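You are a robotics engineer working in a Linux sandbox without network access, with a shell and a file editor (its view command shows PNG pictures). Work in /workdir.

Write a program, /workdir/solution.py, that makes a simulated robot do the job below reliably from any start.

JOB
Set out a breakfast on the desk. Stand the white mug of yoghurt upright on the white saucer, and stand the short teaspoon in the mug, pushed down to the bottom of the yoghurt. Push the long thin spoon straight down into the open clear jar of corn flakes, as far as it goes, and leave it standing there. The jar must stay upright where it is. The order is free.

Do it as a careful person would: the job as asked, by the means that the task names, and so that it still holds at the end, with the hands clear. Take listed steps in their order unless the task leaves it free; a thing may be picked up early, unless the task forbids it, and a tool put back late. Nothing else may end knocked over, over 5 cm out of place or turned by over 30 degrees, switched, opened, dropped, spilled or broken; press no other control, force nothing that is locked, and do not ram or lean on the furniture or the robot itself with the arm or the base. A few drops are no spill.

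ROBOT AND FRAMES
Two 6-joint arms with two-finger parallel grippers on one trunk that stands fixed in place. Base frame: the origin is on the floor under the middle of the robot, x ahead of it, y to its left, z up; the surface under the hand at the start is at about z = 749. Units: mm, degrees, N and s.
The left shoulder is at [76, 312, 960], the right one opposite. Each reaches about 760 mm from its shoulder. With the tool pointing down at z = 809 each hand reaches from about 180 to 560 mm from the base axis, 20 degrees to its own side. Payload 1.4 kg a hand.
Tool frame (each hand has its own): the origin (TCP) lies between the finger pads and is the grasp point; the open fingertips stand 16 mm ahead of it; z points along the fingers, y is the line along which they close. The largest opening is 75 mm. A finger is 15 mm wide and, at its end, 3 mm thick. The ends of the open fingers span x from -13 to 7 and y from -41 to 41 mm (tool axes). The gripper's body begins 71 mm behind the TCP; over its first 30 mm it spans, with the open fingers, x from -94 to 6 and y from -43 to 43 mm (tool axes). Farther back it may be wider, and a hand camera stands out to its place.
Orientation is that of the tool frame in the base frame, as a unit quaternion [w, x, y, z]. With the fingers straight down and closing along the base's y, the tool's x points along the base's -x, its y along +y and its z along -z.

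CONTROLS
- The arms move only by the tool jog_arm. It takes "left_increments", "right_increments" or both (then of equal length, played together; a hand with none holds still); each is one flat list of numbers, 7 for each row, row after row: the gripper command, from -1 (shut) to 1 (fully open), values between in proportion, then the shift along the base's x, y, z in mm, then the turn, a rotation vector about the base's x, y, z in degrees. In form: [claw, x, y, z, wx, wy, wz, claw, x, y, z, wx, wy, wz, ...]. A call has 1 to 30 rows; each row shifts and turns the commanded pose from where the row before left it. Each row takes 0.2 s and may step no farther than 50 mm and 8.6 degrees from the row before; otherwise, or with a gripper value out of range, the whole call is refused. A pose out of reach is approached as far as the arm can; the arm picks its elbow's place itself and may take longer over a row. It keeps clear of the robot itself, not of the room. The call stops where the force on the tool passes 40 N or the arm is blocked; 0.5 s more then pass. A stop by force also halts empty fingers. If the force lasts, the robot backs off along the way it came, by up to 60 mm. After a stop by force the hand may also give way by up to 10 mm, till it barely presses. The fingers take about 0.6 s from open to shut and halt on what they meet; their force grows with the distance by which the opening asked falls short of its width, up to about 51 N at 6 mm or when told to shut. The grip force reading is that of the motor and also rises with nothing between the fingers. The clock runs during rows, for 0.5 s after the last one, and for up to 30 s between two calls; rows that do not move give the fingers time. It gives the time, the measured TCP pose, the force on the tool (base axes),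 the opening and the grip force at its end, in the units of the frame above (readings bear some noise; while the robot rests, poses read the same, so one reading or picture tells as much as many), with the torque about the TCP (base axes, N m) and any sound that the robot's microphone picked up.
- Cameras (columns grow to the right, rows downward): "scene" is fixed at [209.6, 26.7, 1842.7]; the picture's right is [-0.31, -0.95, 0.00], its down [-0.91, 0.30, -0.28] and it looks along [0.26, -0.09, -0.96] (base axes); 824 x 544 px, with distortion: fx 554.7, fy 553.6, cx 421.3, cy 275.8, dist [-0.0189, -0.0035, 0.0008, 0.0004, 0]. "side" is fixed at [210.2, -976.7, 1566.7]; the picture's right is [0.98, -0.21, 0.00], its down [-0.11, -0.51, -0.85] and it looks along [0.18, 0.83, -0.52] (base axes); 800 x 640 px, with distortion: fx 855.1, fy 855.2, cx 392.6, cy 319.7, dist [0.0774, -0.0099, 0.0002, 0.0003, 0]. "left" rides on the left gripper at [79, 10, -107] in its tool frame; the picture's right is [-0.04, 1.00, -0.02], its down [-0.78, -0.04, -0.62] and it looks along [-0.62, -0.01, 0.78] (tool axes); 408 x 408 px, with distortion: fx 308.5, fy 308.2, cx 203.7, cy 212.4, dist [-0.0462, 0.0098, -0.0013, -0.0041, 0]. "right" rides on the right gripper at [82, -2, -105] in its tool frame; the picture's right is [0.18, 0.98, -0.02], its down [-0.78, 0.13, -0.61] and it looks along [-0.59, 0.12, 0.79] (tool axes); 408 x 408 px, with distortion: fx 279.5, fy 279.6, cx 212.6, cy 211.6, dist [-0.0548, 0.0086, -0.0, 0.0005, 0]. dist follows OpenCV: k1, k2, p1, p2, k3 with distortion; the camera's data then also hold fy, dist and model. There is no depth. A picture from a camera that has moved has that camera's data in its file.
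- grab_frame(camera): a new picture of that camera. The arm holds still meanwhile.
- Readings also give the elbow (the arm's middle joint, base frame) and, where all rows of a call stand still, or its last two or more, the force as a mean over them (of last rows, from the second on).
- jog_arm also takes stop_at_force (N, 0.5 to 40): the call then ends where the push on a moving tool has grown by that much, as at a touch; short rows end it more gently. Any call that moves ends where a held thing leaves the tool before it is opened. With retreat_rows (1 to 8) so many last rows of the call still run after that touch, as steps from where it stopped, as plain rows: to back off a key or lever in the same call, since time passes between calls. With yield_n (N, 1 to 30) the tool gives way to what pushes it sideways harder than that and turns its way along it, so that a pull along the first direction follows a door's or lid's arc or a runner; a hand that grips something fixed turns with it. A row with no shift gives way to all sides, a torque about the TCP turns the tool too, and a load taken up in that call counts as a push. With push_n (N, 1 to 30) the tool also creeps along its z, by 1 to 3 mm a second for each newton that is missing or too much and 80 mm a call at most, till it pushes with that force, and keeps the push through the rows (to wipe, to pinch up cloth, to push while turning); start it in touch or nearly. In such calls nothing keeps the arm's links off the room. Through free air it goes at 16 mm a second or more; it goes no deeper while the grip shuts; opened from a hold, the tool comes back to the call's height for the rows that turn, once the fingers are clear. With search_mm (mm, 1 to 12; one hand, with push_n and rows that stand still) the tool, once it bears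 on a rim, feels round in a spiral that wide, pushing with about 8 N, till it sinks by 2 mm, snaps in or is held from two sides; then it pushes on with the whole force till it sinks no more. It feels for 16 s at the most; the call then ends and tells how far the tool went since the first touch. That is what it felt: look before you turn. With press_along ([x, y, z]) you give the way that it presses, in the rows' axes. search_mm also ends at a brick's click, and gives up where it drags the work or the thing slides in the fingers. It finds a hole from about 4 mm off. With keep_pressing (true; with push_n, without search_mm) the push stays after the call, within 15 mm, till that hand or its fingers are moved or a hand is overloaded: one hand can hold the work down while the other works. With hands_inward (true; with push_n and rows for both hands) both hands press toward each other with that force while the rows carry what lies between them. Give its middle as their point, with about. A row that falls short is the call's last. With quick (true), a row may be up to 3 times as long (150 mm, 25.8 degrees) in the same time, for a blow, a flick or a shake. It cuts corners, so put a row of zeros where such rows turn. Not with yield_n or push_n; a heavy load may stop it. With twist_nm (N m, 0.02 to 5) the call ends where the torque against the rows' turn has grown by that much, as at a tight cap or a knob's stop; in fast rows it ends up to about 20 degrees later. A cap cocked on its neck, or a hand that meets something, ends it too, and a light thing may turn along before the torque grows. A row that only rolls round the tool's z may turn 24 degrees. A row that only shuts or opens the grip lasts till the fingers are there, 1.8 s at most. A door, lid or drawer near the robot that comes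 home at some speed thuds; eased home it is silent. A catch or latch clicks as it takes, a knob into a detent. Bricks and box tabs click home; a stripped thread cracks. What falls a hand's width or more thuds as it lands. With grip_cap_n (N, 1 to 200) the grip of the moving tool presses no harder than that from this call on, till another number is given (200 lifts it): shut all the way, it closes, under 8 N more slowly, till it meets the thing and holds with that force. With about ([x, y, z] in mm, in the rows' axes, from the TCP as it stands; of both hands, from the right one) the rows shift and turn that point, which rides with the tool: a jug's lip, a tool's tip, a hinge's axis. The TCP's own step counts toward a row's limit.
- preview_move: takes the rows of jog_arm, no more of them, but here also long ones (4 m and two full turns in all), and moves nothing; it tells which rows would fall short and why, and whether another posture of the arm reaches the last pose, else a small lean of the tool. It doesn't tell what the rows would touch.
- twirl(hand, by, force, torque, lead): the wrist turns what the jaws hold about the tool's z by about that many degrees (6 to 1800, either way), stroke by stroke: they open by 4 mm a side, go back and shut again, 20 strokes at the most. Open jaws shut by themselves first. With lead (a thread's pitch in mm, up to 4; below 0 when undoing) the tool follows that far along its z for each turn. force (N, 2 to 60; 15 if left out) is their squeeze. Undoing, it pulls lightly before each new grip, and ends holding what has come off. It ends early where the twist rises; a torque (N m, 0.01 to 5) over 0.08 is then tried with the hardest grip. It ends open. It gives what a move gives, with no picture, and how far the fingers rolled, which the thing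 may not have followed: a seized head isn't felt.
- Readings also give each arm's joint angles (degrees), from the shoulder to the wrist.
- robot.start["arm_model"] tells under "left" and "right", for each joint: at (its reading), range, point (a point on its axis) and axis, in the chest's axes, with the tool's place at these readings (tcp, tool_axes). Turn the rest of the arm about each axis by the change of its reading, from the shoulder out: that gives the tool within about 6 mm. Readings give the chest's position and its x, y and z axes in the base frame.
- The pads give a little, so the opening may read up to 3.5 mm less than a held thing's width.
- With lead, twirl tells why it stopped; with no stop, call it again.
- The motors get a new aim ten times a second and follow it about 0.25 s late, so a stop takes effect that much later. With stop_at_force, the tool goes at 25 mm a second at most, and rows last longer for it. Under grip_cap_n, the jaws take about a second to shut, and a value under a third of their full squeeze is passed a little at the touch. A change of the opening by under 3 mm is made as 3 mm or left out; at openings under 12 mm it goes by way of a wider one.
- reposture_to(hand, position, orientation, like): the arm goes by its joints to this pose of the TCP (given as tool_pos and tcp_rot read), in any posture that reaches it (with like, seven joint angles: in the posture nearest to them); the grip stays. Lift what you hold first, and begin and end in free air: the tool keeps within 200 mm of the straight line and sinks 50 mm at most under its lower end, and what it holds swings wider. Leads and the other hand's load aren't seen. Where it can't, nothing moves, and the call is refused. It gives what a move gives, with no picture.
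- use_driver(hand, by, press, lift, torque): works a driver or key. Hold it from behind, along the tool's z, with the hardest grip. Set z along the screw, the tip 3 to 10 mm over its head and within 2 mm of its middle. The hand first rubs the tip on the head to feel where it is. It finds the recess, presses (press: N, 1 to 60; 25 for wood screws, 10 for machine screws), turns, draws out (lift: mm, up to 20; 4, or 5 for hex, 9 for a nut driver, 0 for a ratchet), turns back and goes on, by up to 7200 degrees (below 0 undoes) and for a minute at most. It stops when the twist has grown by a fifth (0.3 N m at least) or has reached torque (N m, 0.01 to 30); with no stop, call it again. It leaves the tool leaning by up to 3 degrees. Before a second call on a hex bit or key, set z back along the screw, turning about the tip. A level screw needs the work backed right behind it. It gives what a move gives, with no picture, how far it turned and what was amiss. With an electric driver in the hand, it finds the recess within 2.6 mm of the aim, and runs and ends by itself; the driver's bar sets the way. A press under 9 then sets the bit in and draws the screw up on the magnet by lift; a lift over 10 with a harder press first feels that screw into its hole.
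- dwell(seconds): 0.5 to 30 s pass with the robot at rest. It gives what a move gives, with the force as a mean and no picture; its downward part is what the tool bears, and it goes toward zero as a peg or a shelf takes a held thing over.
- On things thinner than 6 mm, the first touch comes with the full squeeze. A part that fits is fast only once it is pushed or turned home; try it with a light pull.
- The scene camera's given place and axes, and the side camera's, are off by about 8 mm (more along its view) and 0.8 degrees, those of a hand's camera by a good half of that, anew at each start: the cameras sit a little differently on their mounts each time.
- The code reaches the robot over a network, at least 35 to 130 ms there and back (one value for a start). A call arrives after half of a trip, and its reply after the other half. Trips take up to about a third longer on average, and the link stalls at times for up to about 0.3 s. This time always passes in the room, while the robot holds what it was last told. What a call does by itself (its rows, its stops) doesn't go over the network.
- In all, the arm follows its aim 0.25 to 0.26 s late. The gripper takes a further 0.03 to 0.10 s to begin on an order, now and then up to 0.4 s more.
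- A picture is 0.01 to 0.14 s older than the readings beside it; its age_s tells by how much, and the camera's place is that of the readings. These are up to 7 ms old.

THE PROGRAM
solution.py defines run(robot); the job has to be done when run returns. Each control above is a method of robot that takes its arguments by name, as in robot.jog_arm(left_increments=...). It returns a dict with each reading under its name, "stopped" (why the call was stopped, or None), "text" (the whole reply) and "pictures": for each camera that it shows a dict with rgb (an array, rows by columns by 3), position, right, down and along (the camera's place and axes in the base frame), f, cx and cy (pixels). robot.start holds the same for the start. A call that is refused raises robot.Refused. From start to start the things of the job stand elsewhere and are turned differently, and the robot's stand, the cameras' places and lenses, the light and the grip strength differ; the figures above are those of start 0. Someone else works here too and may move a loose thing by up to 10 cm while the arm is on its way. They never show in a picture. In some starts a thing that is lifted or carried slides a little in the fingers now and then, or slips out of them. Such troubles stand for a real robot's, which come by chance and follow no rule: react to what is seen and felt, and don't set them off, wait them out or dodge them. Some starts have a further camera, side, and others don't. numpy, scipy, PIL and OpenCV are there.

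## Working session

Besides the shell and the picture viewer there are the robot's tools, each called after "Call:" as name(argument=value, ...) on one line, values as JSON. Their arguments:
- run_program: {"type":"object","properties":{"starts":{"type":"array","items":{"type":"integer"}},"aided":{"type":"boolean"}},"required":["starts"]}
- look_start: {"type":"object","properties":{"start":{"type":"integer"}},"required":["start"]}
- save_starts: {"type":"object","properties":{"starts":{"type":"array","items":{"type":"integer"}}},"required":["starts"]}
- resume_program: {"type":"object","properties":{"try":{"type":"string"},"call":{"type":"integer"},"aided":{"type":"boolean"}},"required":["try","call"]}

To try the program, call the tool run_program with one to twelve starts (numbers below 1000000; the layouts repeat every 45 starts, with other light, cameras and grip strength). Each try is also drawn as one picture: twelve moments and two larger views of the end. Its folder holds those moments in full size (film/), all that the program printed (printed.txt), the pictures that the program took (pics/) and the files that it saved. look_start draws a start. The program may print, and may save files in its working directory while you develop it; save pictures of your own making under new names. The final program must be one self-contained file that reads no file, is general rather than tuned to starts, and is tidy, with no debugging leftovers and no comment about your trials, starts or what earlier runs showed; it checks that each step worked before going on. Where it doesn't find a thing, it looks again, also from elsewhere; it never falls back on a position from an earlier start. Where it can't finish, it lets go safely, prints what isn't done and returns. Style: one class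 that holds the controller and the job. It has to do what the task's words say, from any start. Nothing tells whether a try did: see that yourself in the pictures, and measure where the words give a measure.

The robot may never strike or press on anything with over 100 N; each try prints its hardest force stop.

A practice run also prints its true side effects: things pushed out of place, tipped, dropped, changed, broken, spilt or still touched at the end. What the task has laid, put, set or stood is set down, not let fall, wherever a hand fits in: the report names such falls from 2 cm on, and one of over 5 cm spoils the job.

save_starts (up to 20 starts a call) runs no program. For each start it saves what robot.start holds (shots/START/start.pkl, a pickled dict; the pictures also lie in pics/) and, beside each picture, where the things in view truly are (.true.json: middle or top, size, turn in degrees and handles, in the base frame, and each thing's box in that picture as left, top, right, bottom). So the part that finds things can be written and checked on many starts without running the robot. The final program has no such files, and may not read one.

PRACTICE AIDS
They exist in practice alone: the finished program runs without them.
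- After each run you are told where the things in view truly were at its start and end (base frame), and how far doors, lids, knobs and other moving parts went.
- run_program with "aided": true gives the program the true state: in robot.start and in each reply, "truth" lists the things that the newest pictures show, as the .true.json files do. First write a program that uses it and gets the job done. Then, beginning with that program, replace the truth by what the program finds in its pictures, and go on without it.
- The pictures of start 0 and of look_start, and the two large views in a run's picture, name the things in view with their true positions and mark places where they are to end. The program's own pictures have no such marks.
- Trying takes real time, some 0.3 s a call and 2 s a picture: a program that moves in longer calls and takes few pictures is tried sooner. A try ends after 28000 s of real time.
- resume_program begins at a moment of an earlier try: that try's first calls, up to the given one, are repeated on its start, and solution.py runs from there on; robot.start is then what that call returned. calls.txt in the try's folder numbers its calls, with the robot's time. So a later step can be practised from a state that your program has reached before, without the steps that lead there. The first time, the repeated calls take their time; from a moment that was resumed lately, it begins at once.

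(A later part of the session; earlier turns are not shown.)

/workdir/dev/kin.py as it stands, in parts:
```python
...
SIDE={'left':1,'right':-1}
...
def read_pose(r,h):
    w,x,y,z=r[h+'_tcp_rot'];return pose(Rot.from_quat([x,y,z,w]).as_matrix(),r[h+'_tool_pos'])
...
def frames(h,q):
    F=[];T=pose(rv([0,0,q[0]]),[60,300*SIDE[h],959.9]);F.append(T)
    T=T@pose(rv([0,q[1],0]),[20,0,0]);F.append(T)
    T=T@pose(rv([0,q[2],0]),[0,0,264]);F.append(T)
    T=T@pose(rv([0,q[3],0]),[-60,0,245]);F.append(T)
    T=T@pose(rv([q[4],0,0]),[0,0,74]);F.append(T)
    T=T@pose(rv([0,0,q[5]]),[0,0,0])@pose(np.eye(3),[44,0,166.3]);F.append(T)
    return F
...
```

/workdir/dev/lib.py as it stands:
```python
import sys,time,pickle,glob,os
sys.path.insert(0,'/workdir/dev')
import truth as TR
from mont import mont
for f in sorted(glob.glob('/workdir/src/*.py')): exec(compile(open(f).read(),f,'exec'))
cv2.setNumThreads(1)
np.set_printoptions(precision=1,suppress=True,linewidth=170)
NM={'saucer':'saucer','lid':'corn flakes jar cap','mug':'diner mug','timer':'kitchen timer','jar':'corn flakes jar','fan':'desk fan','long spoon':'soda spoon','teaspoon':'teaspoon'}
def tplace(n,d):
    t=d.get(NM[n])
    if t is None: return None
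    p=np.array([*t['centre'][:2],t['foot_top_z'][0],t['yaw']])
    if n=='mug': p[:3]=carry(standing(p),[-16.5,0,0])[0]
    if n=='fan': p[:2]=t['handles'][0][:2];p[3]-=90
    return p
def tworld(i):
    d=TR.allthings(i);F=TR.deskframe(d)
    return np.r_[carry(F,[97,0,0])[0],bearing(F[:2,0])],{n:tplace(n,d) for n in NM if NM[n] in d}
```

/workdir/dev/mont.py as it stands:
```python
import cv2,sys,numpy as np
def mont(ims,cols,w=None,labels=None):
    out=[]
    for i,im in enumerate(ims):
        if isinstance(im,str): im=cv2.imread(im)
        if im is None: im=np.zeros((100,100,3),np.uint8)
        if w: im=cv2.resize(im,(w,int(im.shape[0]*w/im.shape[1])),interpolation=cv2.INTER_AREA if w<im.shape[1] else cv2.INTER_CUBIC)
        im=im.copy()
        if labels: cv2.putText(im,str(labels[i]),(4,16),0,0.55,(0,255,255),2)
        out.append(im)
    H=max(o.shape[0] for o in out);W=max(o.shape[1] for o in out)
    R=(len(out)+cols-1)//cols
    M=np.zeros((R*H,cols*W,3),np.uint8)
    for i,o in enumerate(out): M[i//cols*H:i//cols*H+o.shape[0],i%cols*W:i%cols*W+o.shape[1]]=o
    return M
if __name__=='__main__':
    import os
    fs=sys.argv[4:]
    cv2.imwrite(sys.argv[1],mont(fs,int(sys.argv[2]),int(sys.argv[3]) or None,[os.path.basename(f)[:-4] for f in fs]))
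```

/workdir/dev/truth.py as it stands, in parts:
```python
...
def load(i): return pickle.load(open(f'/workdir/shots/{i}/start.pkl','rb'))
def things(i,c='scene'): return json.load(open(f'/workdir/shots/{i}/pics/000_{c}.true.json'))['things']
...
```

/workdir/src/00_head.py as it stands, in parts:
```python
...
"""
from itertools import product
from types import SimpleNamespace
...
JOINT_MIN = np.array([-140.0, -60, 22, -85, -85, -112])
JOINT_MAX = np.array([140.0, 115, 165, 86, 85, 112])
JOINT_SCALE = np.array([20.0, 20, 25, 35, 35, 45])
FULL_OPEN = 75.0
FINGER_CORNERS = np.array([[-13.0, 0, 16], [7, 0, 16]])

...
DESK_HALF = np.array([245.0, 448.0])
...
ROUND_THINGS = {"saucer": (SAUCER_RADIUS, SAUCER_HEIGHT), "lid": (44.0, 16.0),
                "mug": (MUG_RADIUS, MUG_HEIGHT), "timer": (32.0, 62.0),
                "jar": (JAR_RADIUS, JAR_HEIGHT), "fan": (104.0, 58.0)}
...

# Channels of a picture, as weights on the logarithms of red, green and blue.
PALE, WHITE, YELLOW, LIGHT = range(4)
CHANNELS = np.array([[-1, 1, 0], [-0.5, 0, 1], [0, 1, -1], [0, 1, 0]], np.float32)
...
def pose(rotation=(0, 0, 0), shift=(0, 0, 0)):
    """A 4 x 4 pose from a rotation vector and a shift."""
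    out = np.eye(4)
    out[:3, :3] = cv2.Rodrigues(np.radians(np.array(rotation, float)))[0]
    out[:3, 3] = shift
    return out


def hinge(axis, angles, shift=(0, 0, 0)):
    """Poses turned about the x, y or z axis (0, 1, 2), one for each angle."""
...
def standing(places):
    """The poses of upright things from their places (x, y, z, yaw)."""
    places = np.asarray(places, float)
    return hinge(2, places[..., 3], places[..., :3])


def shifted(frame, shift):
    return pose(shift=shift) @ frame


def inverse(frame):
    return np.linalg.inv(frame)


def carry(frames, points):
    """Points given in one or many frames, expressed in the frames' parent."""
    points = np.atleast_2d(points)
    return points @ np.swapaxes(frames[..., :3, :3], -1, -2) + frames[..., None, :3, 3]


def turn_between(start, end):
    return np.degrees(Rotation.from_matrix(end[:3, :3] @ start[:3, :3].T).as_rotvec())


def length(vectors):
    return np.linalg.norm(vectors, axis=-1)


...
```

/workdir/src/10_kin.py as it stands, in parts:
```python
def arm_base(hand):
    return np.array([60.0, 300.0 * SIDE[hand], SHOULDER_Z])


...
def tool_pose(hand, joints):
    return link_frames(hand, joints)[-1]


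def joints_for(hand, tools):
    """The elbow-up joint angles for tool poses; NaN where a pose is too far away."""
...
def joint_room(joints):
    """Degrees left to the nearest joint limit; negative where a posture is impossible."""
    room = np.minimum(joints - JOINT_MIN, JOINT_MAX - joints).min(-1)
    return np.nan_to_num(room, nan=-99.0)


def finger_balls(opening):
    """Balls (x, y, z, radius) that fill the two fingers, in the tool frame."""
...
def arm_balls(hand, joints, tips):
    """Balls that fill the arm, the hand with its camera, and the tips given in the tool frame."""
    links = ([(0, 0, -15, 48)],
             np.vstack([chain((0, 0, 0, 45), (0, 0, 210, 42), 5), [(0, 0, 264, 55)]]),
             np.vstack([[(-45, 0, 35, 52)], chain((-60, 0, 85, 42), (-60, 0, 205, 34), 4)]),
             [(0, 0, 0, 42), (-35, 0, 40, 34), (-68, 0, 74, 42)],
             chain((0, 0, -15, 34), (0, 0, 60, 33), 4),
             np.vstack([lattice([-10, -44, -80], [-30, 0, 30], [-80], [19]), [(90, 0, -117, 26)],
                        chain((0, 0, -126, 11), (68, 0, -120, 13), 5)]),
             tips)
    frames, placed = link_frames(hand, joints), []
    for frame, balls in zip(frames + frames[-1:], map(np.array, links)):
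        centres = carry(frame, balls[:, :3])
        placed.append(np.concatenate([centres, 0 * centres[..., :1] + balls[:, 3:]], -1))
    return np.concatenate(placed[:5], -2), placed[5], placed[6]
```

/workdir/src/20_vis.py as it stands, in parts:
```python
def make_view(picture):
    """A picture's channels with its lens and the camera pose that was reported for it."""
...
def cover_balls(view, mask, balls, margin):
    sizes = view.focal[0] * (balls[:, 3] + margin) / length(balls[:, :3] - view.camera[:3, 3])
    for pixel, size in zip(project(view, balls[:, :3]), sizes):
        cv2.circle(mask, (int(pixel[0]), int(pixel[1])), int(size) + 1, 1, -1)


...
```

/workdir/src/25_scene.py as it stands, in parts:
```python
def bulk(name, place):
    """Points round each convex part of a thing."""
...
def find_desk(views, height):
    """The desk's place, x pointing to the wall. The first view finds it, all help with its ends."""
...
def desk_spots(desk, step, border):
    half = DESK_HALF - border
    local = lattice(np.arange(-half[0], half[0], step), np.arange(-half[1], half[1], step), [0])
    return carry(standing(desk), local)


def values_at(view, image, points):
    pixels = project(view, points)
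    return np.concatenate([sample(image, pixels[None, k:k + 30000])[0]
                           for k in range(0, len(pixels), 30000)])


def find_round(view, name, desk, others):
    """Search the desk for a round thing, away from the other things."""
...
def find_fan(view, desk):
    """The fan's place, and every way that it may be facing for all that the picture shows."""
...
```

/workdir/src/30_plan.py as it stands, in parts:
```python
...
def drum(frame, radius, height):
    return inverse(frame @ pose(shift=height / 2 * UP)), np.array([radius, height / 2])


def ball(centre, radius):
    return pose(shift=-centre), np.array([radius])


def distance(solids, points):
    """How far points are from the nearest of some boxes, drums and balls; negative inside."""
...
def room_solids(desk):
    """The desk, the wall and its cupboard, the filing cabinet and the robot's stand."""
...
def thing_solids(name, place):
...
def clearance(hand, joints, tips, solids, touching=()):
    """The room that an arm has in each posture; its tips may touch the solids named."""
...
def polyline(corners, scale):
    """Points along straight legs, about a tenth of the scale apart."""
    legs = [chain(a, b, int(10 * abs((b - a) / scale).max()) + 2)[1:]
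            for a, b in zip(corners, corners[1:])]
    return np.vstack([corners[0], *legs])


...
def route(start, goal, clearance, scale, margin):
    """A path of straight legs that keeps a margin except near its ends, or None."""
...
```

```bash
cd /workdir/dev && export OMP_NUM_THREADS=1 OPENBLAS_NUM_THREADS=1 && cat > t10.py <<'E'
from t9 import *
def holds(name,leans,alongs,rolls=(0,)):
    H=[];I=[]
    for lean,flip,al,ro in product(leans,(0,180),alongs,rolls):
        hold=hinge(1,-lean)@hinge(0,180)@hinge(2,flip);c=carry(hold,FINGER_CORNERS);low=c[(c@[.01,0,1]).argmin()]
        H.append(hinge(0,ro)@shifted(hold,[al-SPOON_LENGTH[name]/2,0,0]-low));I.append((lean,flip,al,ro))
    return np.array(H),np.array(I)
def fan(p):
    F=standing(p);A=F@pose((0,90,0),(0,0,265))
    return [drum(F,104,30),drum(F@pose(shift=(65,0,0)),25,58),drum(F@pose(shift=(-35,0,0)),28,265),drum(A@pose(shift=(0,0,17)),134,40),drum(A@pose(shift=(0,0,-5)),105,84),drum(A@pose(shift=(0,0,-115)),54,115)]
def rate(hand,frames,holds,rise,solids,touch):
    tools=(frames[:,None]@holds).reshape(-1,4,4);room=np.full(len(tools),99.)
    Q=[joints_for(hand,shifted(tools,r*UP)) for r in (0,rise/2,rise)]
    ok=np.min([joint_room(q) for q in Q],0)>0;room[~ok]=-99
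    for q in Q: room[ok]=np.minimum(room[ok],clearance(hand,q[ok],finger_balls(32),solids,touch))
    return room.reshape(len(frames),-1)
def one(i):
    desk,T=tworld(i);S=room_solids(desk);line=f'{i:2d}'
    for n,p in T.items(): S.update(thing_solids(n,p))
    Y=np.arange(0,360,10.);ST=dict(S)
    if 'fan' in T: ST['fan']=fan(T['fan'])
    for n in ('long spoon','teaspoon'):
        line+=f' |{T[n][0]:4.0f}{T[n][1]:5.0f}{T[n][3]:5.0f}:'
        H,I=holds(n,(-20,-10,0,10,20,28,35),(14,34));v='jar' if n=='long spoon' else 'saucer'
        G=hinge(2,Y,T[v][:3]+(7+12*(v!='jar')+SPOON_LENGTH[n]/2)*UP)@hinge(1,90);rise=165 if v=='jar' else 109
        HR,IR=holds(n,(-35,-25,-12,0,12,25,35),np.linspace(14,SPOON_LENGTH[n]-60,4))
        for Z in (S,ST):
            b=[np.minimum(rate(h,standing(T[n])[None],H,35,Z,('desk',n))[0],rate(h,G,H,rise,{k:x for k,x in Z.items() if k!=n},(v,)).max(0)).max() for h in SIDE]
            r=[rate(h,standing(T[n])[None],HR,35,Z,('desk',n)).max() for h in SIDE]
            line+=f'  {max(b):3.0f} re{max(r):3.0f}'
    return line
if __name__=='__main__':
    from multiprocessing import Pool
    print('\n'.join(Pool(2).map(one,[i for i in TR.STARTS if i<45])))
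E
python3 t10.py
```

```text
 0 | 362  147  -74:   -2 re 26   24 re 26 | 321 -119  -75:   58 re 70   58 re 70
 1 | 415  177  -87:  -23 re -8   -8 re -8 | 356    8   86:   14 re 37   14 re 37
 2 | 361   38   70:   49 re 81   49 re 81 | 321 -176 -116:   32 re 72   32 re 72
 3 | 474  162  -94:  -36 re 14  -30 re 16 | 398  -69 -122:   32 re 81   32 re 81
 4 | 339  140  -91:   44 re 80   58 re 80 | 366  -86 -147:   25 re 70   25 re 70
 5 | 370  153   80:   39 re 44   39 re 44 | 303  -30   92:   39 re 61   39 re 61
 6 | 368   39   60:   70 re 81   70 re 81 | 332 -280    6:  -23 re 60  -23 re 60
 7 | 414  122  -99:    8 re 25    3 re 30 | 359  -44  -82:   21 re 36   21 re 36
 8 | 433  205   92:   26 re 25   26 re 25 | 380  -35  162:   18 re 67   18 re 67
 9 | 421   42 -106:  -22 re  8  -25 re  8 | 326  -59  -84:   54 re 58   54 re 58
10 | 389  100  -85:  -27 re 62  -33 re 62 | 363 -204  -42:   52 re 69   52 re 69
11 | 344   29 -124:   27 re 80   40 re 80 | 317 -174 -105:   38 re 65   38 re 65
12 | 460  104  -93:  -21 re 19   23 re 31 | 417  -55  -94:    9 re 48    9 re 48
13 | 421   28  111:   51 re 67   51 re 69 | 397 -217  -80:   56 re 69   56 re 69
14 | 447  180 -115:   -5 re 45   -9 re 45 | 328   99  113:   37 re 62   37 re 62
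15 | 378   42  -71:   29 re 80   29 re 80 | 334 -239   -5:    3 re 53    3 re 53
16 | 407  105  -82:  -10 re  8    1 re 13 | 319   69  -76:   11 re 67   11 re 67
17 | 384   17    9:   17 re 50   17 re 50 | 342 -121 -112:   39 re 72   39 re 72
18 | 354   38  -79:   49 re 76   49 re 76 | 394 -172  -76:   32 re 39   32 re 39
19 | 465  163 -113:  -10 re 69   -8 re 69 | 374 -150   95:   32 re 71   32 re 71
20 | 415  414 -111:   -6 re 16   -6 re 16 | 368  217  154:   19 re 43   19 re 43
21 | 481  139  118:    1 re 52    1 re 46 | 386 -107   78:   21 re 78   21 re 78
22 | 364  -37   -7:    8 re 56    8 re 57 | 408 -218  102:   11 re 43   11 re 43
24 | 325  -83   88:   50 re 79   50 re 79 | 432 -224 -105:   -3 re 27   -3 re 27
26 | 347  109 -109:   10 re 79   30 re 79 | 349 -111 -107:    7 re 72    7 re 72
27 | 431  106  -59:  -99 re 78  -99 re 80 | 360 -188  -67:   61 re 81   61 re 81
28 | 361   -5  -20:   34 re 46   34 re 46 | 368 -140   80:   48 re 55   48 re 55
29 | 357  166  -64:   44 re 62   44 re 55 | 369  -51  -93:   19 re 62   19 re 62
30 | 400   49   75:   29 re 53   29 re 63 | 325  -96   92:   42 re 65   42 re 65
31 | 382  139  -79:  -12 re 19   10 re 22 | 322    7  -97:   33 re 61   33 re 61
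32 | 418   55  -89:   -5 re 31   12 re 38 | 350 -113  -82:   48 re 54   48 re 54
33 | 431  180  -90:   30 re 71   53 re 71 | 408 -166  -93:   48 re 62   48 re 62
34 | 500  175   91:   45 re 43   45 re 43 | 415  133 -131:   11 re 62   11 re 62
35 | 336   34  -47:   34 re 71   34 re 71 | 329 -254 -166:   30 re 56   30 re 56
36 | 414  109   92:   33 re 36   33 re 36 | 364  -87  -88:   33 re 69   33 re 69
37 | 453   17  -95:  -23 re 17  -16 re 17 | 375 -216  113:   14 re 62   14 re 62
38 | 454 -157 -120:   58 re 80   58 re 80 | 298 -259  178:   31 re 45   31 re 45
39 | 332  112  -59:   25 re 70   25 re 70 | 361  -67  -75:   28 re 49   28 re 49
40 | 389  191  -72:   53 re 76   53 re 76 | 403  -61  108:   42 re 81   42 re 81
41 | 360  209  -80:   48 re 50   58 re 58 | 349  -52  -86:   49 re 66   49 re 66
42 | 386  -20  -11:   26 re 70   26 re 70 | 356 -180  -40:   48 re 68   48 re 68
43 | 346  210 -102:   11 re 33   31 re 34 | 350  -46  -19:   32 re 64   32 re 64
44 | 445   63  -77:   -8 re 17   17 re 17 | 344 -149   80:   25 re 44   25 re 44
```

```bash
cd /workdir/dev && cat > t11.py <<'E'
from lib import *
ims=[];L=[int(a) for a in sys.argv[1:]]
for i in L:
    desk,T=tworld(i);im=np.full((330,480,3),255,np.uint8);k=.5;y0=desk[1]*.8
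    px=lambda p:np.int32(np.c_[240-(np.atleast_2d(p)[:,1]-y0)*k,330-(np.atleast_2d(p)[:,0]-150)*k])
    cv2.polylines(im,[px(carry(standing(desk),np.array([[1,1,0],[1,-1,0],[-1,-1,0],[-1,1,0]])*[*DESK_HALF,0]))],True,(0,0,160))
    for h in SIDE: cv2.circle(im,tuple(map(int,px(arm_base(h)+[90,0,0])[0])),6,(0,0,0),-1)
    for n,p in T.items():
        for b in bulk(n,p): cv2.polylines(im,[cv2.convexHull(px(b))],True,(255,0,0) if n=='jar' else (0,0,0))
        if n in SPOON_LENGTH: cv2.circle(im,tuple(map(int,px(carry(standing(p),[SPOON_LENGTH[n]/2-15,0,0]))[0])),6,(0,160,0),-1)
    cv2.putText(im,str(i),(5,20),0,.7,(0,0,255),2);ims.append(im)
cv2.imwrite('m1.png',mont(ims,3))
E
python3 t11.py 1 3 9 16 20 37 44 31 12
```

```text
(no output)
```

View /workdir/dev/m1.png

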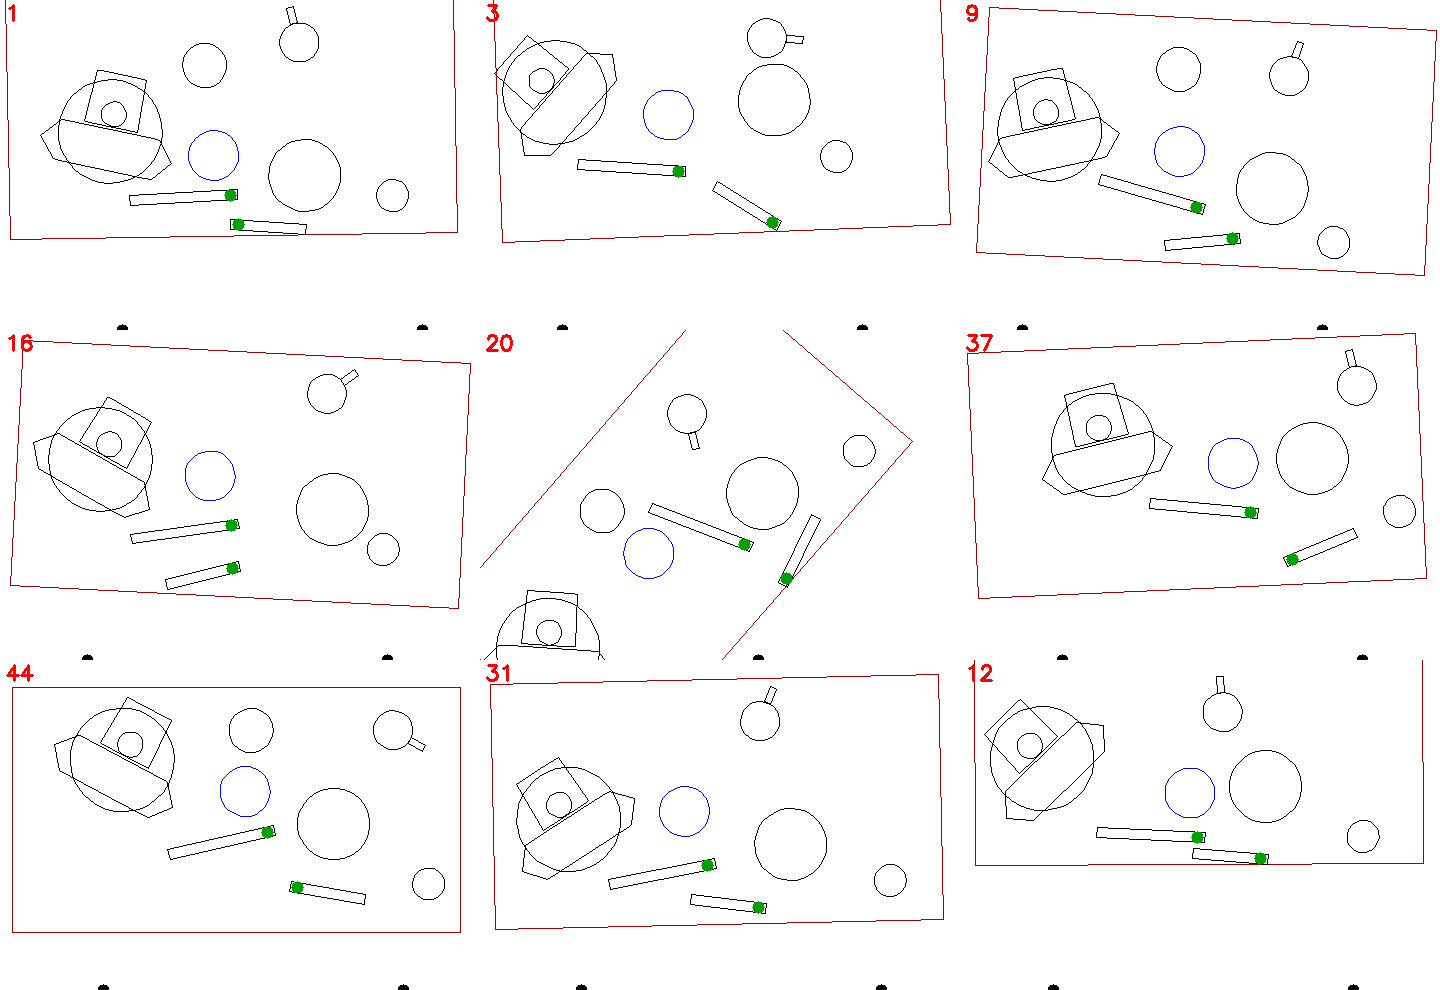

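```bash
cd /workdir && sed -i 's/lattice(\[-10, -44, -80\], \[-30, 0, 30\], \[-80\], \[19\])/lattice([-10, -44, -78], [-26, 0, 26], [-82], [19])/' src/10_kin.py && cd dev && export OMP_NUM_THREADS=1 OPENBLAS_NUM_THREADS=1 && cat > t12.py <<'E'
from t10 import *
def holds(name,leans,alongs,rolls=(0,),skews=(0,)):
    H=[];I=[]
    for lean,flip,al,ro,sk in product(leans,(0,180),alongs,rolls,skews):
        hold=hinge(1,-lean)@hinge(0,180)@hinge(2,flip);c=carry(hold,FINGER_CORNERS);low=c[(c@[.01,0,1]).argmin()]
        H.append(hinge(2,sk,[al-SPOON_LENGTH[name]/2,0,0])@hinge(0,ro)@shifted(hold,-low));I.append((lean,flip,al,ro,sk))
    return np.array(H),np.array(I)
def one(a):
    i,n=a
    desk,T=tworld(i);S=room_solids(desk);line=f'{i:2d} {n[:4]}'
    for m,p in T.items():
        if m not in SPOON_LENGTH: S.update(thing_solids(m,p))
    L=SPOON_LENGTH[n]
    H,I=holds(n,(-35,-25,-12,0,12,25,35),list(np.linspace(14,L-55,6))+[L-22],(-8,0,8),(-20,0,20))
    R=np.array([rate(h,standing(T[n])[None],H,30,S,('desk',n))[0] for h in SIDE])
    hd=I[:,2]<L-30;r0=I[:,3]==0;s0=I[:,4]==0
    for tag,m in (('plain',hd&r0&s0),('bowl',~hd&r0&s0),('roll',hd&s0),('skew',hd&r0),('both',hd)):
        X=np.where(m,R,-99);h,k=np.unravel_index(X.argmax(),X.shape);line+=f' |{tag} {X.max():3.0f} {"lr"[h]} '+','.join(str(int(v)) for v in I[k]).ljust(17)
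    return line
if __name__=='__main__':
    from multiprocessing import Pool
    print('\n'.join(Pool(2).map(one,[(i,'long spoon') for i in (0,1,3,7,9,12,16,20,31,37,44)])))
E
python3 t12.py
```

```text
 0 long |plain  31 l -12,180,161,0,0   |bowl  31 l -12,180,194,0,0   |roll  46 l 25,180,161,8,0    |skew  41 l -25,180,161,0,-20 |both  48 l -25,180,131,8,-20
 1 long |plain  -8 r -35,0,102,0,0     |bowl   4 l -25,180,194,0,0   |roll   4 l -12,0,102,8,0     |skew   6 l -35,180,102,0,-20 |both  16 r -35,0,102,8,-20  
 3 long |plain  18 l -25,180,161,0,0   |bowl  23 l 0,180,194,0,0     |roll  33 r -35,0,102,8,0     |skew  35 r -35,0,102,0,-20   |both  44 r -35,0,102,8,-20  
 7 long |plain  34 r -35,0,43,0,0      |bowl  34 l 0,180,194,0,0     |roll  45 r -35,0,43,8,0      |skew  44 r -35,0,43,0,-20    |both  45 r -35,0,43,8,-20   
 9 long |plain  13 l 0,180,161,0,0     |bowl  26 l 0,180,194,0,0     |roll  26 l -25,180,161,8,0   |skew  24 l -35,180,161,0,-20 |both  30 l 0,180,161,8,-20  
12 long |plain  29 l 12,180,43,0,0     |bowl  -0 l 0,180,194,0,0     |roll  39 l 12,180,43,8,0     |skew  38 r -35,0,43,0,-20    |both  45 r -35,0,43,8,-20   
16 long |plain  13 r -35,0,102,0,0     |bowl  17 l 0,180,194,0,0     |roll  26 l 25,180,131,8,0    |skew  34 l -35,180,72,0,-20  |both  37 l -25,180,102,8,-20
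20 long |plain  23 l -35,0,131,0,0     |bowl  11 l 25,0,194,0,0      |roll  27 l -35,0,131,8,0     |skew  25 l -25,0,131,0,-20   |both  31 l -35,0,102,-8,-20 
31 long |plain  22 r -35,0,102,0,0     |bowl  26 l 0,180,194,0,0     |roll  37 r -35,0,102,8,0     |skew  36 r -35,0,102,0,-20   |both  45 r -35,0,102,8,-20  
37 long |plain  13 r -35,0,72,0,0      |bowl   4 r -35,0,194,0,0     |roll  24 r -35,0,72,8,0      |skew  24 l -35,180,72,0,-20  |both  36 r -35,0,72,8,-20   
44 long |plain  24 l 25,180,72,0,0     |bowl   7 r -25,180,194,0,0   |roll  37 l 12,180,14,8,0     |skew  35 r -35,0,43,0,-20    |both  45 l 35,180,72,8,20   
```

```bash
cd /workdir && cat > src/40_core.py <<'E'

class Breakfast:
    """The controller and the job. A step that goes wrong raises RuntimeError and is begun anew."""

    def __init__(self, robot):
        self.robot, self.reply = robot, robot.start
        self.aim = {hand: self.read_joints(hand) for hand in SIDE}
        self.opening = dict.fromkeys(SIDE, FULL_OPEN)
        self.errors, self.doubt = np.zeros(len(ERROR_SIZES)), np.diag(ERROR_SIZES ** 2)
        self.mount, self.things, self.done = {}, {}, set()
        self.desk = self.scene = self.held = None

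    # Where the arms are.

    def read_tool(self, hand):
        w, x, y, z = self.reply[hand + "_tcp_rot"]
        turn = Rotation.from_quat([x, y, z, w]).as_rotvec()
        return pose(np.degrees(turn), self.reply[hand + "_tool_pos"])

    def read_joints(self, hand):
        joints = np.delete(np.array(self.reply[hand + "_joint angles"], float), 2)
        joints[4] -= 90
        joints[[0, 4, 5]] *= -SIDE[hand]
        return joints

    def joints(self, hand):
        return self.read_joints(hand)

    def tool(self, hand):
        return tool_pose(hand, self.joints(hand))

    def tips(self, hand):
        """Balls that fill the fingers and what they hold."""
        return finger_balls(max(self.opening[hand], self.reply[hand + "_width"]))

    # Seeing.

    def view(self, camera, picture=None):
        """A picture, placed as well as is known, with the robot's own parts masked."""
        view = make_view(picture or self.robot.grab_frame(camera=camera)["pictures"][camera])
        for hand in SIDE:
            arm, body, tips = arm_balls(hand, self.joints(hand), self.tips(hand))
            if camera == "scene":
                cover_balls(view, view.hidden, np.vstack([arm, body, tips]), 12)
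            elif camera == hand:
                cover_balls(view, view.hidden, np.vstack([body[:9], tips]), 4)
        return view

    def survey(self, views):
        """Map the desk and all that is on it."""
        scene = views[0]
        self.scene, self.desk = scene, find_desk(views, 750.0)
        self.things = {"fan": find_fan(scene, self.desk).place}
        for name in list(ROUND_THINGS)[:-1]:
            found = find_round(scene, name, self.desk, self.things)
            if found.fit > 0.42:
                self.things[name] = found.place

    # Moving.

    def solids(self, hand):
        """All that an arm has to keep clear of, by name."""
        solids = room_solids(self.desk)
        for name, place in self.things.items():
            solids.update(thing_solids(name, place))
        other, = set(SIDE) - {hand}
        arm, _, outline = arm_balls(other, self.joints(other), HAND_OUTLINE)
        solids["arm"] = [ball(row[:3], row[3]) for row in np.vstack([arm, outline])]
        return solids

    def jog(self, hand, aims, pace=1.0, rest=0):
        """Play a path of joint aims, easing in and out."""
        aims = polyline(np.vstack([self.aim[hand], aims]), JOINT_SCALE)
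        aims = np.clip(aims, JOINT_MIN - JOINT_SPARE, JOINT_MAX + JOINT_SPARE)
        way = length(np.diff(tool_pose(hand, aims)[:, :3, 3], axis=0)) / 28
        effort = np.r_[0, np.cumsum(np.maximum(way, length(np.diff(aims, axis=0)) / 5))]
        for count in range(int(effort[-1] / pace) + 2, 999):
            speed = np.minimum(np.minimum(np.arange(count), np.arange(count)[::-1]) + 1, 3)
            marks = effort[-1] * np.r_[0, np.cumsum(speed)] / speed.sum()
            tools = tool_pose(hand, np.transpose([np.interp(marks, effort, a) for a in aims.T]))
            turns = [turn_between(a, b) for a, b in zip(tools, tools[1:])]
            rows = np.c_[np.diff(tools[:, :3, 3], axis=0), turns]
            if length(turns).max() < 8 and length(rows[:, :3]).max() < 40:
                break
        rows = np.vstack([rows, np.zeros((rest, 6))])
        rows = np.c_[np.full(len(rows), 2 * self.opening[hand] / FULL_OPEN - 1), rows]
        self.aim[hand] = aims[-1]
        for first in range(0, len(rows), 30):
            some = rows[first:first + 30].ravel().tolist()
            self.reply = self.robot.jog_arm(**{hand + "_increments": some})
            if self.reply["stopped"]:
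                self.aim[hand] = self.read_joints(hand)
                raise RuntimeError(self.reply["stopped"])

    def travel(self, hand, joints, pace=1.0):
        """Go to a posture by a way that is clear."""
        room = partial(clearance, hand, tips=self.tips(hand), solids=self.solids(hand))
        for margin in (35, 22, 12):
            path = route(self.joints(hand), joints, room, JOINT_SCALE, margin)
            if path is not None:
                return self.jog(hand, path[1:], pace)
        raise RuntimeError(f"no clear way for the {hand} arm")

    def park(self, hand):
        """Fold an arm where it hides the least of the desk from the scene camera."""
        postures = np.array([[swing, *fold, 0, 0] for swing in range(-60, 61, 15) for fold in FOLDS])
        room = clearance(hand, postures, self.tips(hand), self.solids(hand))
        costs = abs(postures[:, 0] - 10 * SIDE[hand]) / 30 - np.minimum(room, 60)
        for k, posture in enumerate(postures):
            mask = np.zeros_like(self.scene.hidden)
            cover_balls(self.scene, mask, np.vstack(arm_balls(hand, posture, self.tips(hand))), 25)
            costs[k] += np.nansum(values_at(self.scene, np.float32(mask), desk_spots(self.desk, 40, 0)))
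        self.travel(hand, postures[costs.argmin()])

E
python3 - <<'E'
s=open('/workdir/src/00_head.py').read()
s=s.replace("from itertools","from functools import partial\nfrom itertools")
s=s.replace("FULL_OPEN = 75.0\n","""JOINT_SPARE = np.array([5.0, 4, 15, 3.5, 4, 7.5])
FOLDS = ((-30, 112, 62), (-42, 120, 62))
HAND_OUTLINE = ((-35, 0, -55, 75), (80, 0, -117, 35))
FULL_OPEN = 75.0
""")
s=s.replace("\n# Channels of a picture","""
ERROR_SIZES = np.ones(7)

# Channels of a picture""")
open('/workdir/src/00_head.py','w').write(s)
E
cat > dev/exp3.py <<'E'
import pickle,time
def run(robot):
    np.set_printoptions(precision=1,suppress=True)
    B=Breakfast(robot);P=robot.start['pictures'];LOG=[('start',robot.start,None)]
    B.survey([B.view(c,P[c]) for c in ('scene','left','right')])
    for h in SIDE: B.park(h)
    r=robot.grab_frame(camera='scene');LOG.append(('scene',r,B.reply))
    B.survey([B.view('scene',r['pictures']['scene'])])
    rnd=np.random.default_rng(0)
    for h in SIDE:
        M=inverse(TOOL0[h](robot))@make_view(P[h]).reported
        Q=rnd.uniform([-70,-15,40,-10,-45,-100],[70,65,125,84,45,100],(30000,6));C=tool_pose(h,Q)@M
        d=C[:,:3,:3]@[0,-.35,1];hg=C[:,2,3]-B.desk[2];spot=C[:,:3,3]-d*(hg/d[:,2])[:,None]
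        ok=(d[:,2]<-.68)&(hg>130)&(hg<330)&(abs(carry(inverse(standing(B.desk)),spot)[:,:2])<DESK_HALF-70).all(1)
        Q=Q[ok][:1500];Q=Q[clearance(h,Q,B.tips(h),B.solids(h))>45]
        S=[Q[0]]
        while len(S)<12: S.append(Q[length((Q[:,None]-S)/JOINT_SCALE).min(1).argmax()])
        while S:
            q=S.pop(int(np.argmin([length((s-B.joints(h))/JOINT_SCALE) for s in S])))
            B.travel(h,q);B.jog(h,B.aim[h]);LOG.append((h,robot.grab_frame(camera=h),B.reply))
        B.park(h)
    pickle.dump(LOG,open('log.pkl','wb'))
TOOL0={h:(lambda robot,h=h:Breakfast(robot).read_tool(h)) for h in SIDE}
E
cat > dev/fake.py <<'E'
from lib import *
class Fake:
    class Refused(Exception): pass
    def __init__(s,i):
        s.start=TR.load(i);s.r=dict(s.start);s.T={h:TR.read_pose(s.start,h) for h in SIDE};s.n=0;s.rows=0;s.worst=(99,)
        import t10
        desk,T=tworld(i);s.S=room_solids(desk)
        for n,p in T.items(): s.S.update(thing_solids(n,p))
        if 'fan' in T: s.S['fan']=t10.fan(T['fan'])
    def grab_frame(s,camera): return s.start
    def jog_arm(s,**k):
        s.n+=1
        for h in SIDE:
            for r in np.reshape(k.get(h+'_increments',[]),(-1,7)):
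                T=s.T[h];s.T[h]=pose(r[4:],T[:3,3]+r[1:4])@shifted(T,-T[:3,3]);q=joints_for(h,s.T[h]);s.rows+=1
                B=np.vstack(arm_balls(h,q,finger_balls(75)))[2:]
                s.worst=min([s.worst]+[(round(float((distance(v,B[:,:3])-B[:,3]).min())),n,h,s.rows) for n,v in s.S.items()])
                q[[0,4,5]]*=-SIDE[h];q[4]+=90;s.r[h+'_joint angles']=np.insert(q,2,0)
        s.r['stopped']=None;return dict(s.r)
def one(i):
    t0=time.time();R=Fake(i);B=Breakfast(R);P=R.start['pictures']
    B.survey([B.view(c,P[c]) for c in ('scene','left','right')]);t1=time.time()
    c0=[clearance(h,B.joints(h)[None],finger_balls(75),R.S)[0] for h in SIDE]
    try:
        for h in SIDE: B.park(h)
    except RuntimeError as e: return f'{i} {e}'
    return f'{i} {time.time()-t1:.1f}s rows {R.rows} start {np.array(c0)} worst {R.worst} {B.aim["left"][:2]} {B.aim["right"][:2]}' if R.worst[0]<30 or R.rows>60 or time.time()-t1>4 else None
if __name__=='__main__':
    from multiprocessing import Pool
    print('\n'.join(filter(None,Pool(2).map(one,[i for i in TR.STARTS if i<45]))))
E
cd dev; export OMP_NUM_THREADS=1 OPENBLAS_NUM_THREADS=1; python3 fake.py
```

```text
1 1.4s rows 56 start [ 0.1 17.3] worst (3, 'fan', 'left', 1) [ 45. -30.] [-60. -30.]
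5 0.4s rows 40 start [ 6.9 38.4] worst (16, 'jar', 'left', 1) [ 15. -30.] [ 15. -30.]
7 0.3s rows 46 start [ 0.7 55.4] worst (11, 'fan', 'left', 1) [ 15. -30.] [-60. -30.]
8 0.1s rows 25 start [23.6 61. ] worst (28, 'fan', 'left', 1) [ 15. -30.] [-30. -30.]
9 0.2s rows 28 start [-1.4 68.5] worst (0, 'fan', 'left', 1) [ 15. -30.] [-15. -30.]
10 0.1s rows 27 start [12.4 65.3] worst (18, 'fan', 'left', 1) [ 15. -30.] [-15. -30.]
11 0.1s rows 28 start [25.9 53.3] worst (29, 'fan', 'left', 1) [ 15. -30.] [ 60. -30.]
13 0.1s rows 26 start [ 9.8 78.1] worst (12, 'fan', 'left', 1) [ 15. -30.] [-15. -30.]
16 0.2s rows 30 start [ 8.4 60.1] worst (15, 'fan', 'left', 1) [ 15. -30.] [ 60. -30.]
20 0.2s rows 43 start [17.9 81.4] worst (23, 'fan', 'left', 1) [-45. -30.] [-15. -30.]
27 0.1s rows 29 start [17.7 81.4] worst (26, 'fan', 'left', 1) [ 15. -30.] [-15. -30.]
28 0.1s rows 29 start [21.9 74. ] worst (28, 'fan', 'left', 1) [ 15. -30.] [-30. -30.]
29 0.1s rows 30 start [-3.8 47.2] worst (-2, 'fan', 'left', 1) [ 15. -30.] [ 45. -30.]
32 0.2s rows 29 start [ 3.6 63.3] worst (10, 'fan', 'left', 1) [ 15. -30.] [-30. -30.]
33 0.6s rows 40 start [ 1.7 55.6] worst (3, 'fan', 'left', 1) [ 15. -30.] [-60. -30.]
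37 0.1s rows 30 start [19.8 60.7] worst (25, 'fan', 'left', 1) [ 30. -30.] [ 60. -30.]
39 0.4s rows 46 start [-3.5 62.1] worst (3, 'fan', 'left', 1) [ 30. -30.] [-60. -30.]
```

```bash
cd /workdir && cat src/*.py dev/exp3.py > solution.py
```

```text
(no output)
```

Call:
run_program(starts=[2,13,14,34], aided=true)

```text
start 2: the program crashed; ended at 30 s after 12 calls; force stops 0; side effects: none; picture: runs/008_start2/film.png
truly, at the start (base frame, mm): diner mug middle [659.0, -238.0, 804.0], turned -142.0 degrees; saucer middle [482.0, -241.0, 768.0], turned 0.0 degrees; teaspoon middle [321.0, -176.0, 759.0], turned -116.0 degrees; soda spoon middle [361.0, 38.0, 759.0], turned 70.0 degrees; corn flakes jar middle [566.0, -34.0, 832.0], turned -168.0 degrees; dial middle [416.0, -411.0, 805.0], turned to 0.0 degrees (shut 0.0, open 355.0); kitchen timer middle [416.0, -411.0, 774.0], turned -64.0 degrees; desk fan speed dial middle [582.0, 259.0, 804.0], turned to 0.0 degrees (shut 0.0, open 120.0); desk fan middle [624.0, 202.0, 956.0], turned -144.0 degrees; desk fan vanes middle [599.0, 236.0, 1022.0], turned to 0.0 degrees (shut 0.0, open 180.0); desk drawer middle [449.0, -85.0, 649.0], slid to 0.0 (shut 0.0, open 300.0); corn flakes jar cap middle [697.0, -53.0, 765.0], turned -158.0 degrees
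truly, at the end (base frame, mm): diner mug middle [659.0, -238.0, 804.0], turned -142.0 degrees; saucer middle [482.0, -241.0, 768.0], turned 0.0 degrees; teaspoon middle [321.0, -176.0, 759.0], turned -116.0 degrees; soda spoon middle [361.0, 38.0, 759.0], turned 70.0 degrees; corn flakes jar middle [566.0, -34.0, 832.0], turned -168.0 degrees; desk fan speed dial middle [582.0, 259.0, 804.0], turned to 0.0 degrees (shut 0.0, open 120.0); desk fan vanes middle [599.0, 236.0, 1022.0], turned to 0.0 degrees (shut 0.0, open 180.0); desk fan middle [624.0, 202.0, 956.0], turned -144.0 degrees
truly, parts that move: dial turns from 0 (shut) to 355 (open) degrees: 0 at the start, 0 to 0 on the way, 0 at the end; desk fan speed dial turns from 0 (shut) to 120 (open) degrees: 0 at the start, 0 to 0 on the way, 0 at the end; desk fan vanes turns from 0 (shut) to 180 (open) degrees: 0 at the start, 0 to 0 on the way, 0 at the end; desk drawer slides from 0 (shut) to 300 (open) mm: 0 at the start, 0 to 0 on the way, 0 at the end
Traceback (most recent call last):
  File "solution.py", line 909, in run
    B.travel(h,q);B.jog(h,B.aim[h]);LOG.append((h,robot.grab_frame(camera=h),B.reply))
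    ~~~~~~~~^^^^^
  File "solution.py", line 877, in travel
    raise RuntimeError(f"no clear way for the {hand} arm")
RuntimeError: no clear way for the left arm

start 13: the program crashed; ended at 62 s after 30 calls; force stops 0; side effects: none; picture: runs/008_start13/film.png
truly, at the start (base frame, mm): diner mug middle [746.0, -180.0, 791.0], turned -106.0 degrees; saucer middle [556.0, -185.0, 755.0], turned 87.0 degrees; teaspoon middle [397.0, -217.0, 746.0], turned -80.0 degrees; soda spoon middle [421.0, 28.0, 746.0], turned 111.0 degrees; corn flakes jar middle [600.0, 0.0, 819.0], turned 46.0 degrees; dial middle [478.0, -299.0, 792.0], turned to 0.0 degrees (shut 0.0, open 355.0); kitchen timer middle [478.0, -299.0, 761.0], turned -127.0 degrees; desk fan speed dial middle [520.0, 244.0, 791.0], turned to 0.0 degrees (shut 0.0, open 120.0); desk fan vanes middle [546.0, 258.0, 1009.0], turned to 0.0 degrees (shut 0.0, open 180.0); desk fan middle [583.0, 277.0, 943.0], turned -62.0 degrees; desk drawer middle [489.0, -6.0, 636.0], slid to 0.0 (shut 0.0, open 300.0); permit file drawer middle [525.0, -705.0, 786.0], slid to 0.0 (shut 0.0, open 360.0)
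truly, at the end (base frame, mm): diner mug middle [746.0, -180.0, 791.0], turned -106.0 degrees; saucer middle [556.0, -185.0, 755.0], turned 87.0 degrees; teaspoon middle [397.0, -217.0, 746.0], turned -80.0 degrees; soda spoon middle [421.0, 28.0, 746.0], turned 111.0 degrees; corn flakes jar middle [600.0, 0.0, 819.0], turned 46.0 degrees; dial middle [478.0, -299.0, 792.0], turned to 0.0 degrees (shut 0.0, open 355.0); kitchen timer middle [478.0, -299.0, 761.0], turned -127.0 degrees; desk drawer middle [489.0, -6.0, 636.0], slid to 0.0 (shut 0.0, open 300.0); corn flakes jar cap middle [750.0, 40.0, 752.0], turned -131.0 degrees; desk fan speed dial middle [520.0, 244.0, 791.0], turned to 0.0 degrees (shut 0.0, open 120.0)
truly, parts that move: dial turns from 0 (shut) to 355 (open) degrees: 0 at the start, 0 to 0 on the way, 0 at the end; desk fan speed dial turns from 0 (shut) to 120 (open) degrees: 0 at the start, 0 to 0 on the way, 0 at the end; desk fan vanes turns from 0 (shut) to 180 (open) degrees: 0 at the start, 0 to 0 on the way, 0 at the end; desk drawer slides from 0 (shut) to 300 (open) mm: 0 at the start, 0 to 0 on the way, 0 at the end; permit file drawer slides from 0 (shut) to 360 (open) mm: 0 at the start, 0 to 0 on the way, 0 at the end
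Traceback (most recent call last):
  File "solution.py", line 909, in run
    B.travel(h,q);B.jog(h,B.aim[h]);LOG.append((h,robot.grab_frame(camera=h),B.reply))
    ~~~~~~~~^^^^^
  File "solution.py", line 877, in travel
    raise RuntimeError(f"no clear way for the {hand} arm")
RuntimeError: no clear way for the left arm

start 14: the program ran to its end; ended at 170 s after 79 calls; force stops 0; side effects: none; picture: runs/008_start14/film.png
truly, at the start (base frame, mm): diner mug middle [718.0, -6.0, 799.0], turned 84.0 degrees; saucer middle [514.0, -61.0, 763.0], turned 56.0 degrees; teaspoon middle [328.0, 99.0, 755.0], turned 113.0 degrees; soda spoon middle [447.0, 180.0, 755.0], turned -115.0 degrees; corn flakes jar middle [564.0, 147.0, 827.0], turned -136.0 degrees; dial middle [430.0, -231.0, 800.0], turned to 0.0 degrees (shut 0.0, open 355.0); kitchen timer middle [430.0, -231.0, 770.0], turned -117.0 degrees; desk fan speed dial middle [540.0, 426.0, 800.0], turned to 0.0 degrees (shut 0.0, open 120.0); desk fan vanes middle [568.0, 423.0, 1017.0], turned to 0.0 degrees (shut 0.0, open 180.0); desk fan middle [609.0, 418.0, 952.0], turned -97.0 degrees; permit file drawer middle [512.0, -638.0, 794.0], slid to 0.0 (shut 0.0, open 360.0); desk drawer middle [451.0, 59.0, 644.0], slid to 0.0 (shut 0.0, open 300.0); sales ledger middle [605.0, -615.0, 1005.0], turned -166.0 degrees; corn flakes jar cap middle [697.0, 192.0, 760.0], turned 173.0 degrees
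truly, at the end (base frame, mm): diner mug middle [718.0, -6.0, 799.0], turned 84.0 degrees; saucer middle [514.0, -61.0, 763.0], turned 56.0 degrees; teaspoon middle [328.0, 99.0, 755.0], turned 113.0 degrees; soda spoon middle [447.0, 180.0, 755.0], turned -115.0 degrees; corn flakes jar middle [564.0, 147.0, 827.0], turned -136.0 degrees; desk fan vanes middle [568.0, 423.0, 1017.0], turned to 0.0 degrees (shut 0.0, open 180.0); desk fan speed dial middle [540.0, 426.0, 800.0], turned to 0.0 degrees (shut 0.0, open 120.0); desk fan middle [609.0, 418.0, 952.0], turned -97.0 degrees; sales ledger middle [605.0, -615.0, 1005.0], turned -166.0 degrees
truly, parts that move: dial turns from 0 (shut) to 355 (open) degrees: 0 at the start, 0 to 0 on the way, 0 at the end; desk fan speed dial turns from 0 (shut) to 120 (open) degrees: 0 at the start, 0 to 0 on the way, 0 at the end; desk fan vanes turns from 0 (shut) to 180 (open) degrees: 0 at the start, 0 to 0 on the way, 0 at the end; permit file drawer slides from 0 (shut) to 360 (open) mm: 0 at the start, 0 to 0 on the way, 0 at the end; desk drawer slides from 0 (shut) to 300 (open) mm: 0 at the start, 0 to 0 on the way, 0 at the end

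start 34: the program ran to its end; ended at 170 s after 79 calls; force stops 0; side effects: none; picture: runs/008_start34/film.png
truly, at the start (base frame, mm): diner mug middle [730.0, 89.0, 800.0], turned 9.0 degrees; saucer middle [608.0, -89.0, 764.0], turned -75.0 degrees; teaspoon middle [415.0, 133.0, 756.0], turned -131.0 degrees; soda spoon middle [500.0, 175.0, 756.0], turned 91.0 degrees; corn flakes jar middle [619.0, 188.0, 828.0], turned -91.0 degrees; dial middle [517.0, -208.0, 801.0], turned to 0.0 degrees (shut 0.0, open 355.0); kitchen timer middle [517.0, -208.0, 770.0], turned -56.0 degrees; desk fan speed dial middle [548.0, 391.0, 800.0], turned to 0.0 degrees (shut 0.0, open 120.0); desk fan vanes middle [577.0, 394.0, 1018.0], turned to 0.0 degrees (shut 0.0, open 180.0); desk fan middle [618.0, 398.0, 953.0], turned -85.0 degrees; permit file drawer middle [535.0, -625.0, 795.0], slid to 0.0 (shut 0.0, open 360.0); desk drawer middle [478.0, 73.0, 645.0], slid to 0.0 (shut 0.0, open 300.0); sales ledger middle [636.0, -610.0, 1006.0], turned -168.0 degrees; corn flakes jar cap middle [732.0, 227.0, 761.0], turned 173.0 degrees
truly, at the end (base frame, mm): diner mug middle [730.0, 89.0, 800.0], turned 9.0 degrees; saucer middle [608.0, -89.0, 764.0], turned -75.0 degrees; teaspoon middle [415.0, 133.0, 756.0], turned -131.0 degrees; soda spoon middle [500.0, 175.0, 756.0], turned 91.0 degrees; corn flakes jar middle [619.0, 188.0, 828.0], turned -91.0 degrees; desk fan vanes middle [577.0, 394.0, 1018.0], turned to 0.0 degrees (shut 0.0, open 180.0); dial middle [517.0, -208.0, 801.0], turned to 0.0 degrees (shut 0.0, open 355.0); kitchen timer middle [517.0, -208.0, 770.0], turned -56.0 degrees; desk fan speed dial middle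 [548.0, 391.0, 800.0], turned to 0.0 degrees (shut 0.0, open 120.0); desk fan middle [618.0, 398.0, 953.0], turned -85.0 degrees
truly, parts that move: dial turns from 0 (shut) to 355 (open) degrees: 0 at the start, 0 to 0 on the way, 0 at the end; desk fan speed dial turns from 0 (shut) to 120 (open) degrees: 0 at the start, 0 to 0 on the way, 0 at the end; desk fan vanes turns from 0 (shut) to 180 (open) degrees: 0 at the start, 0 to 0 on the way, 0 at the end; permit file drawer slides from 0 (shut) to 360 (open) mm: 0 at the start, 0 to 0 on the way, 0 at the end; desk drawer slides from 0 (shut) to 300 (open) mm: 0 at the start, 0 to 0 on the way, 0 at the end
```

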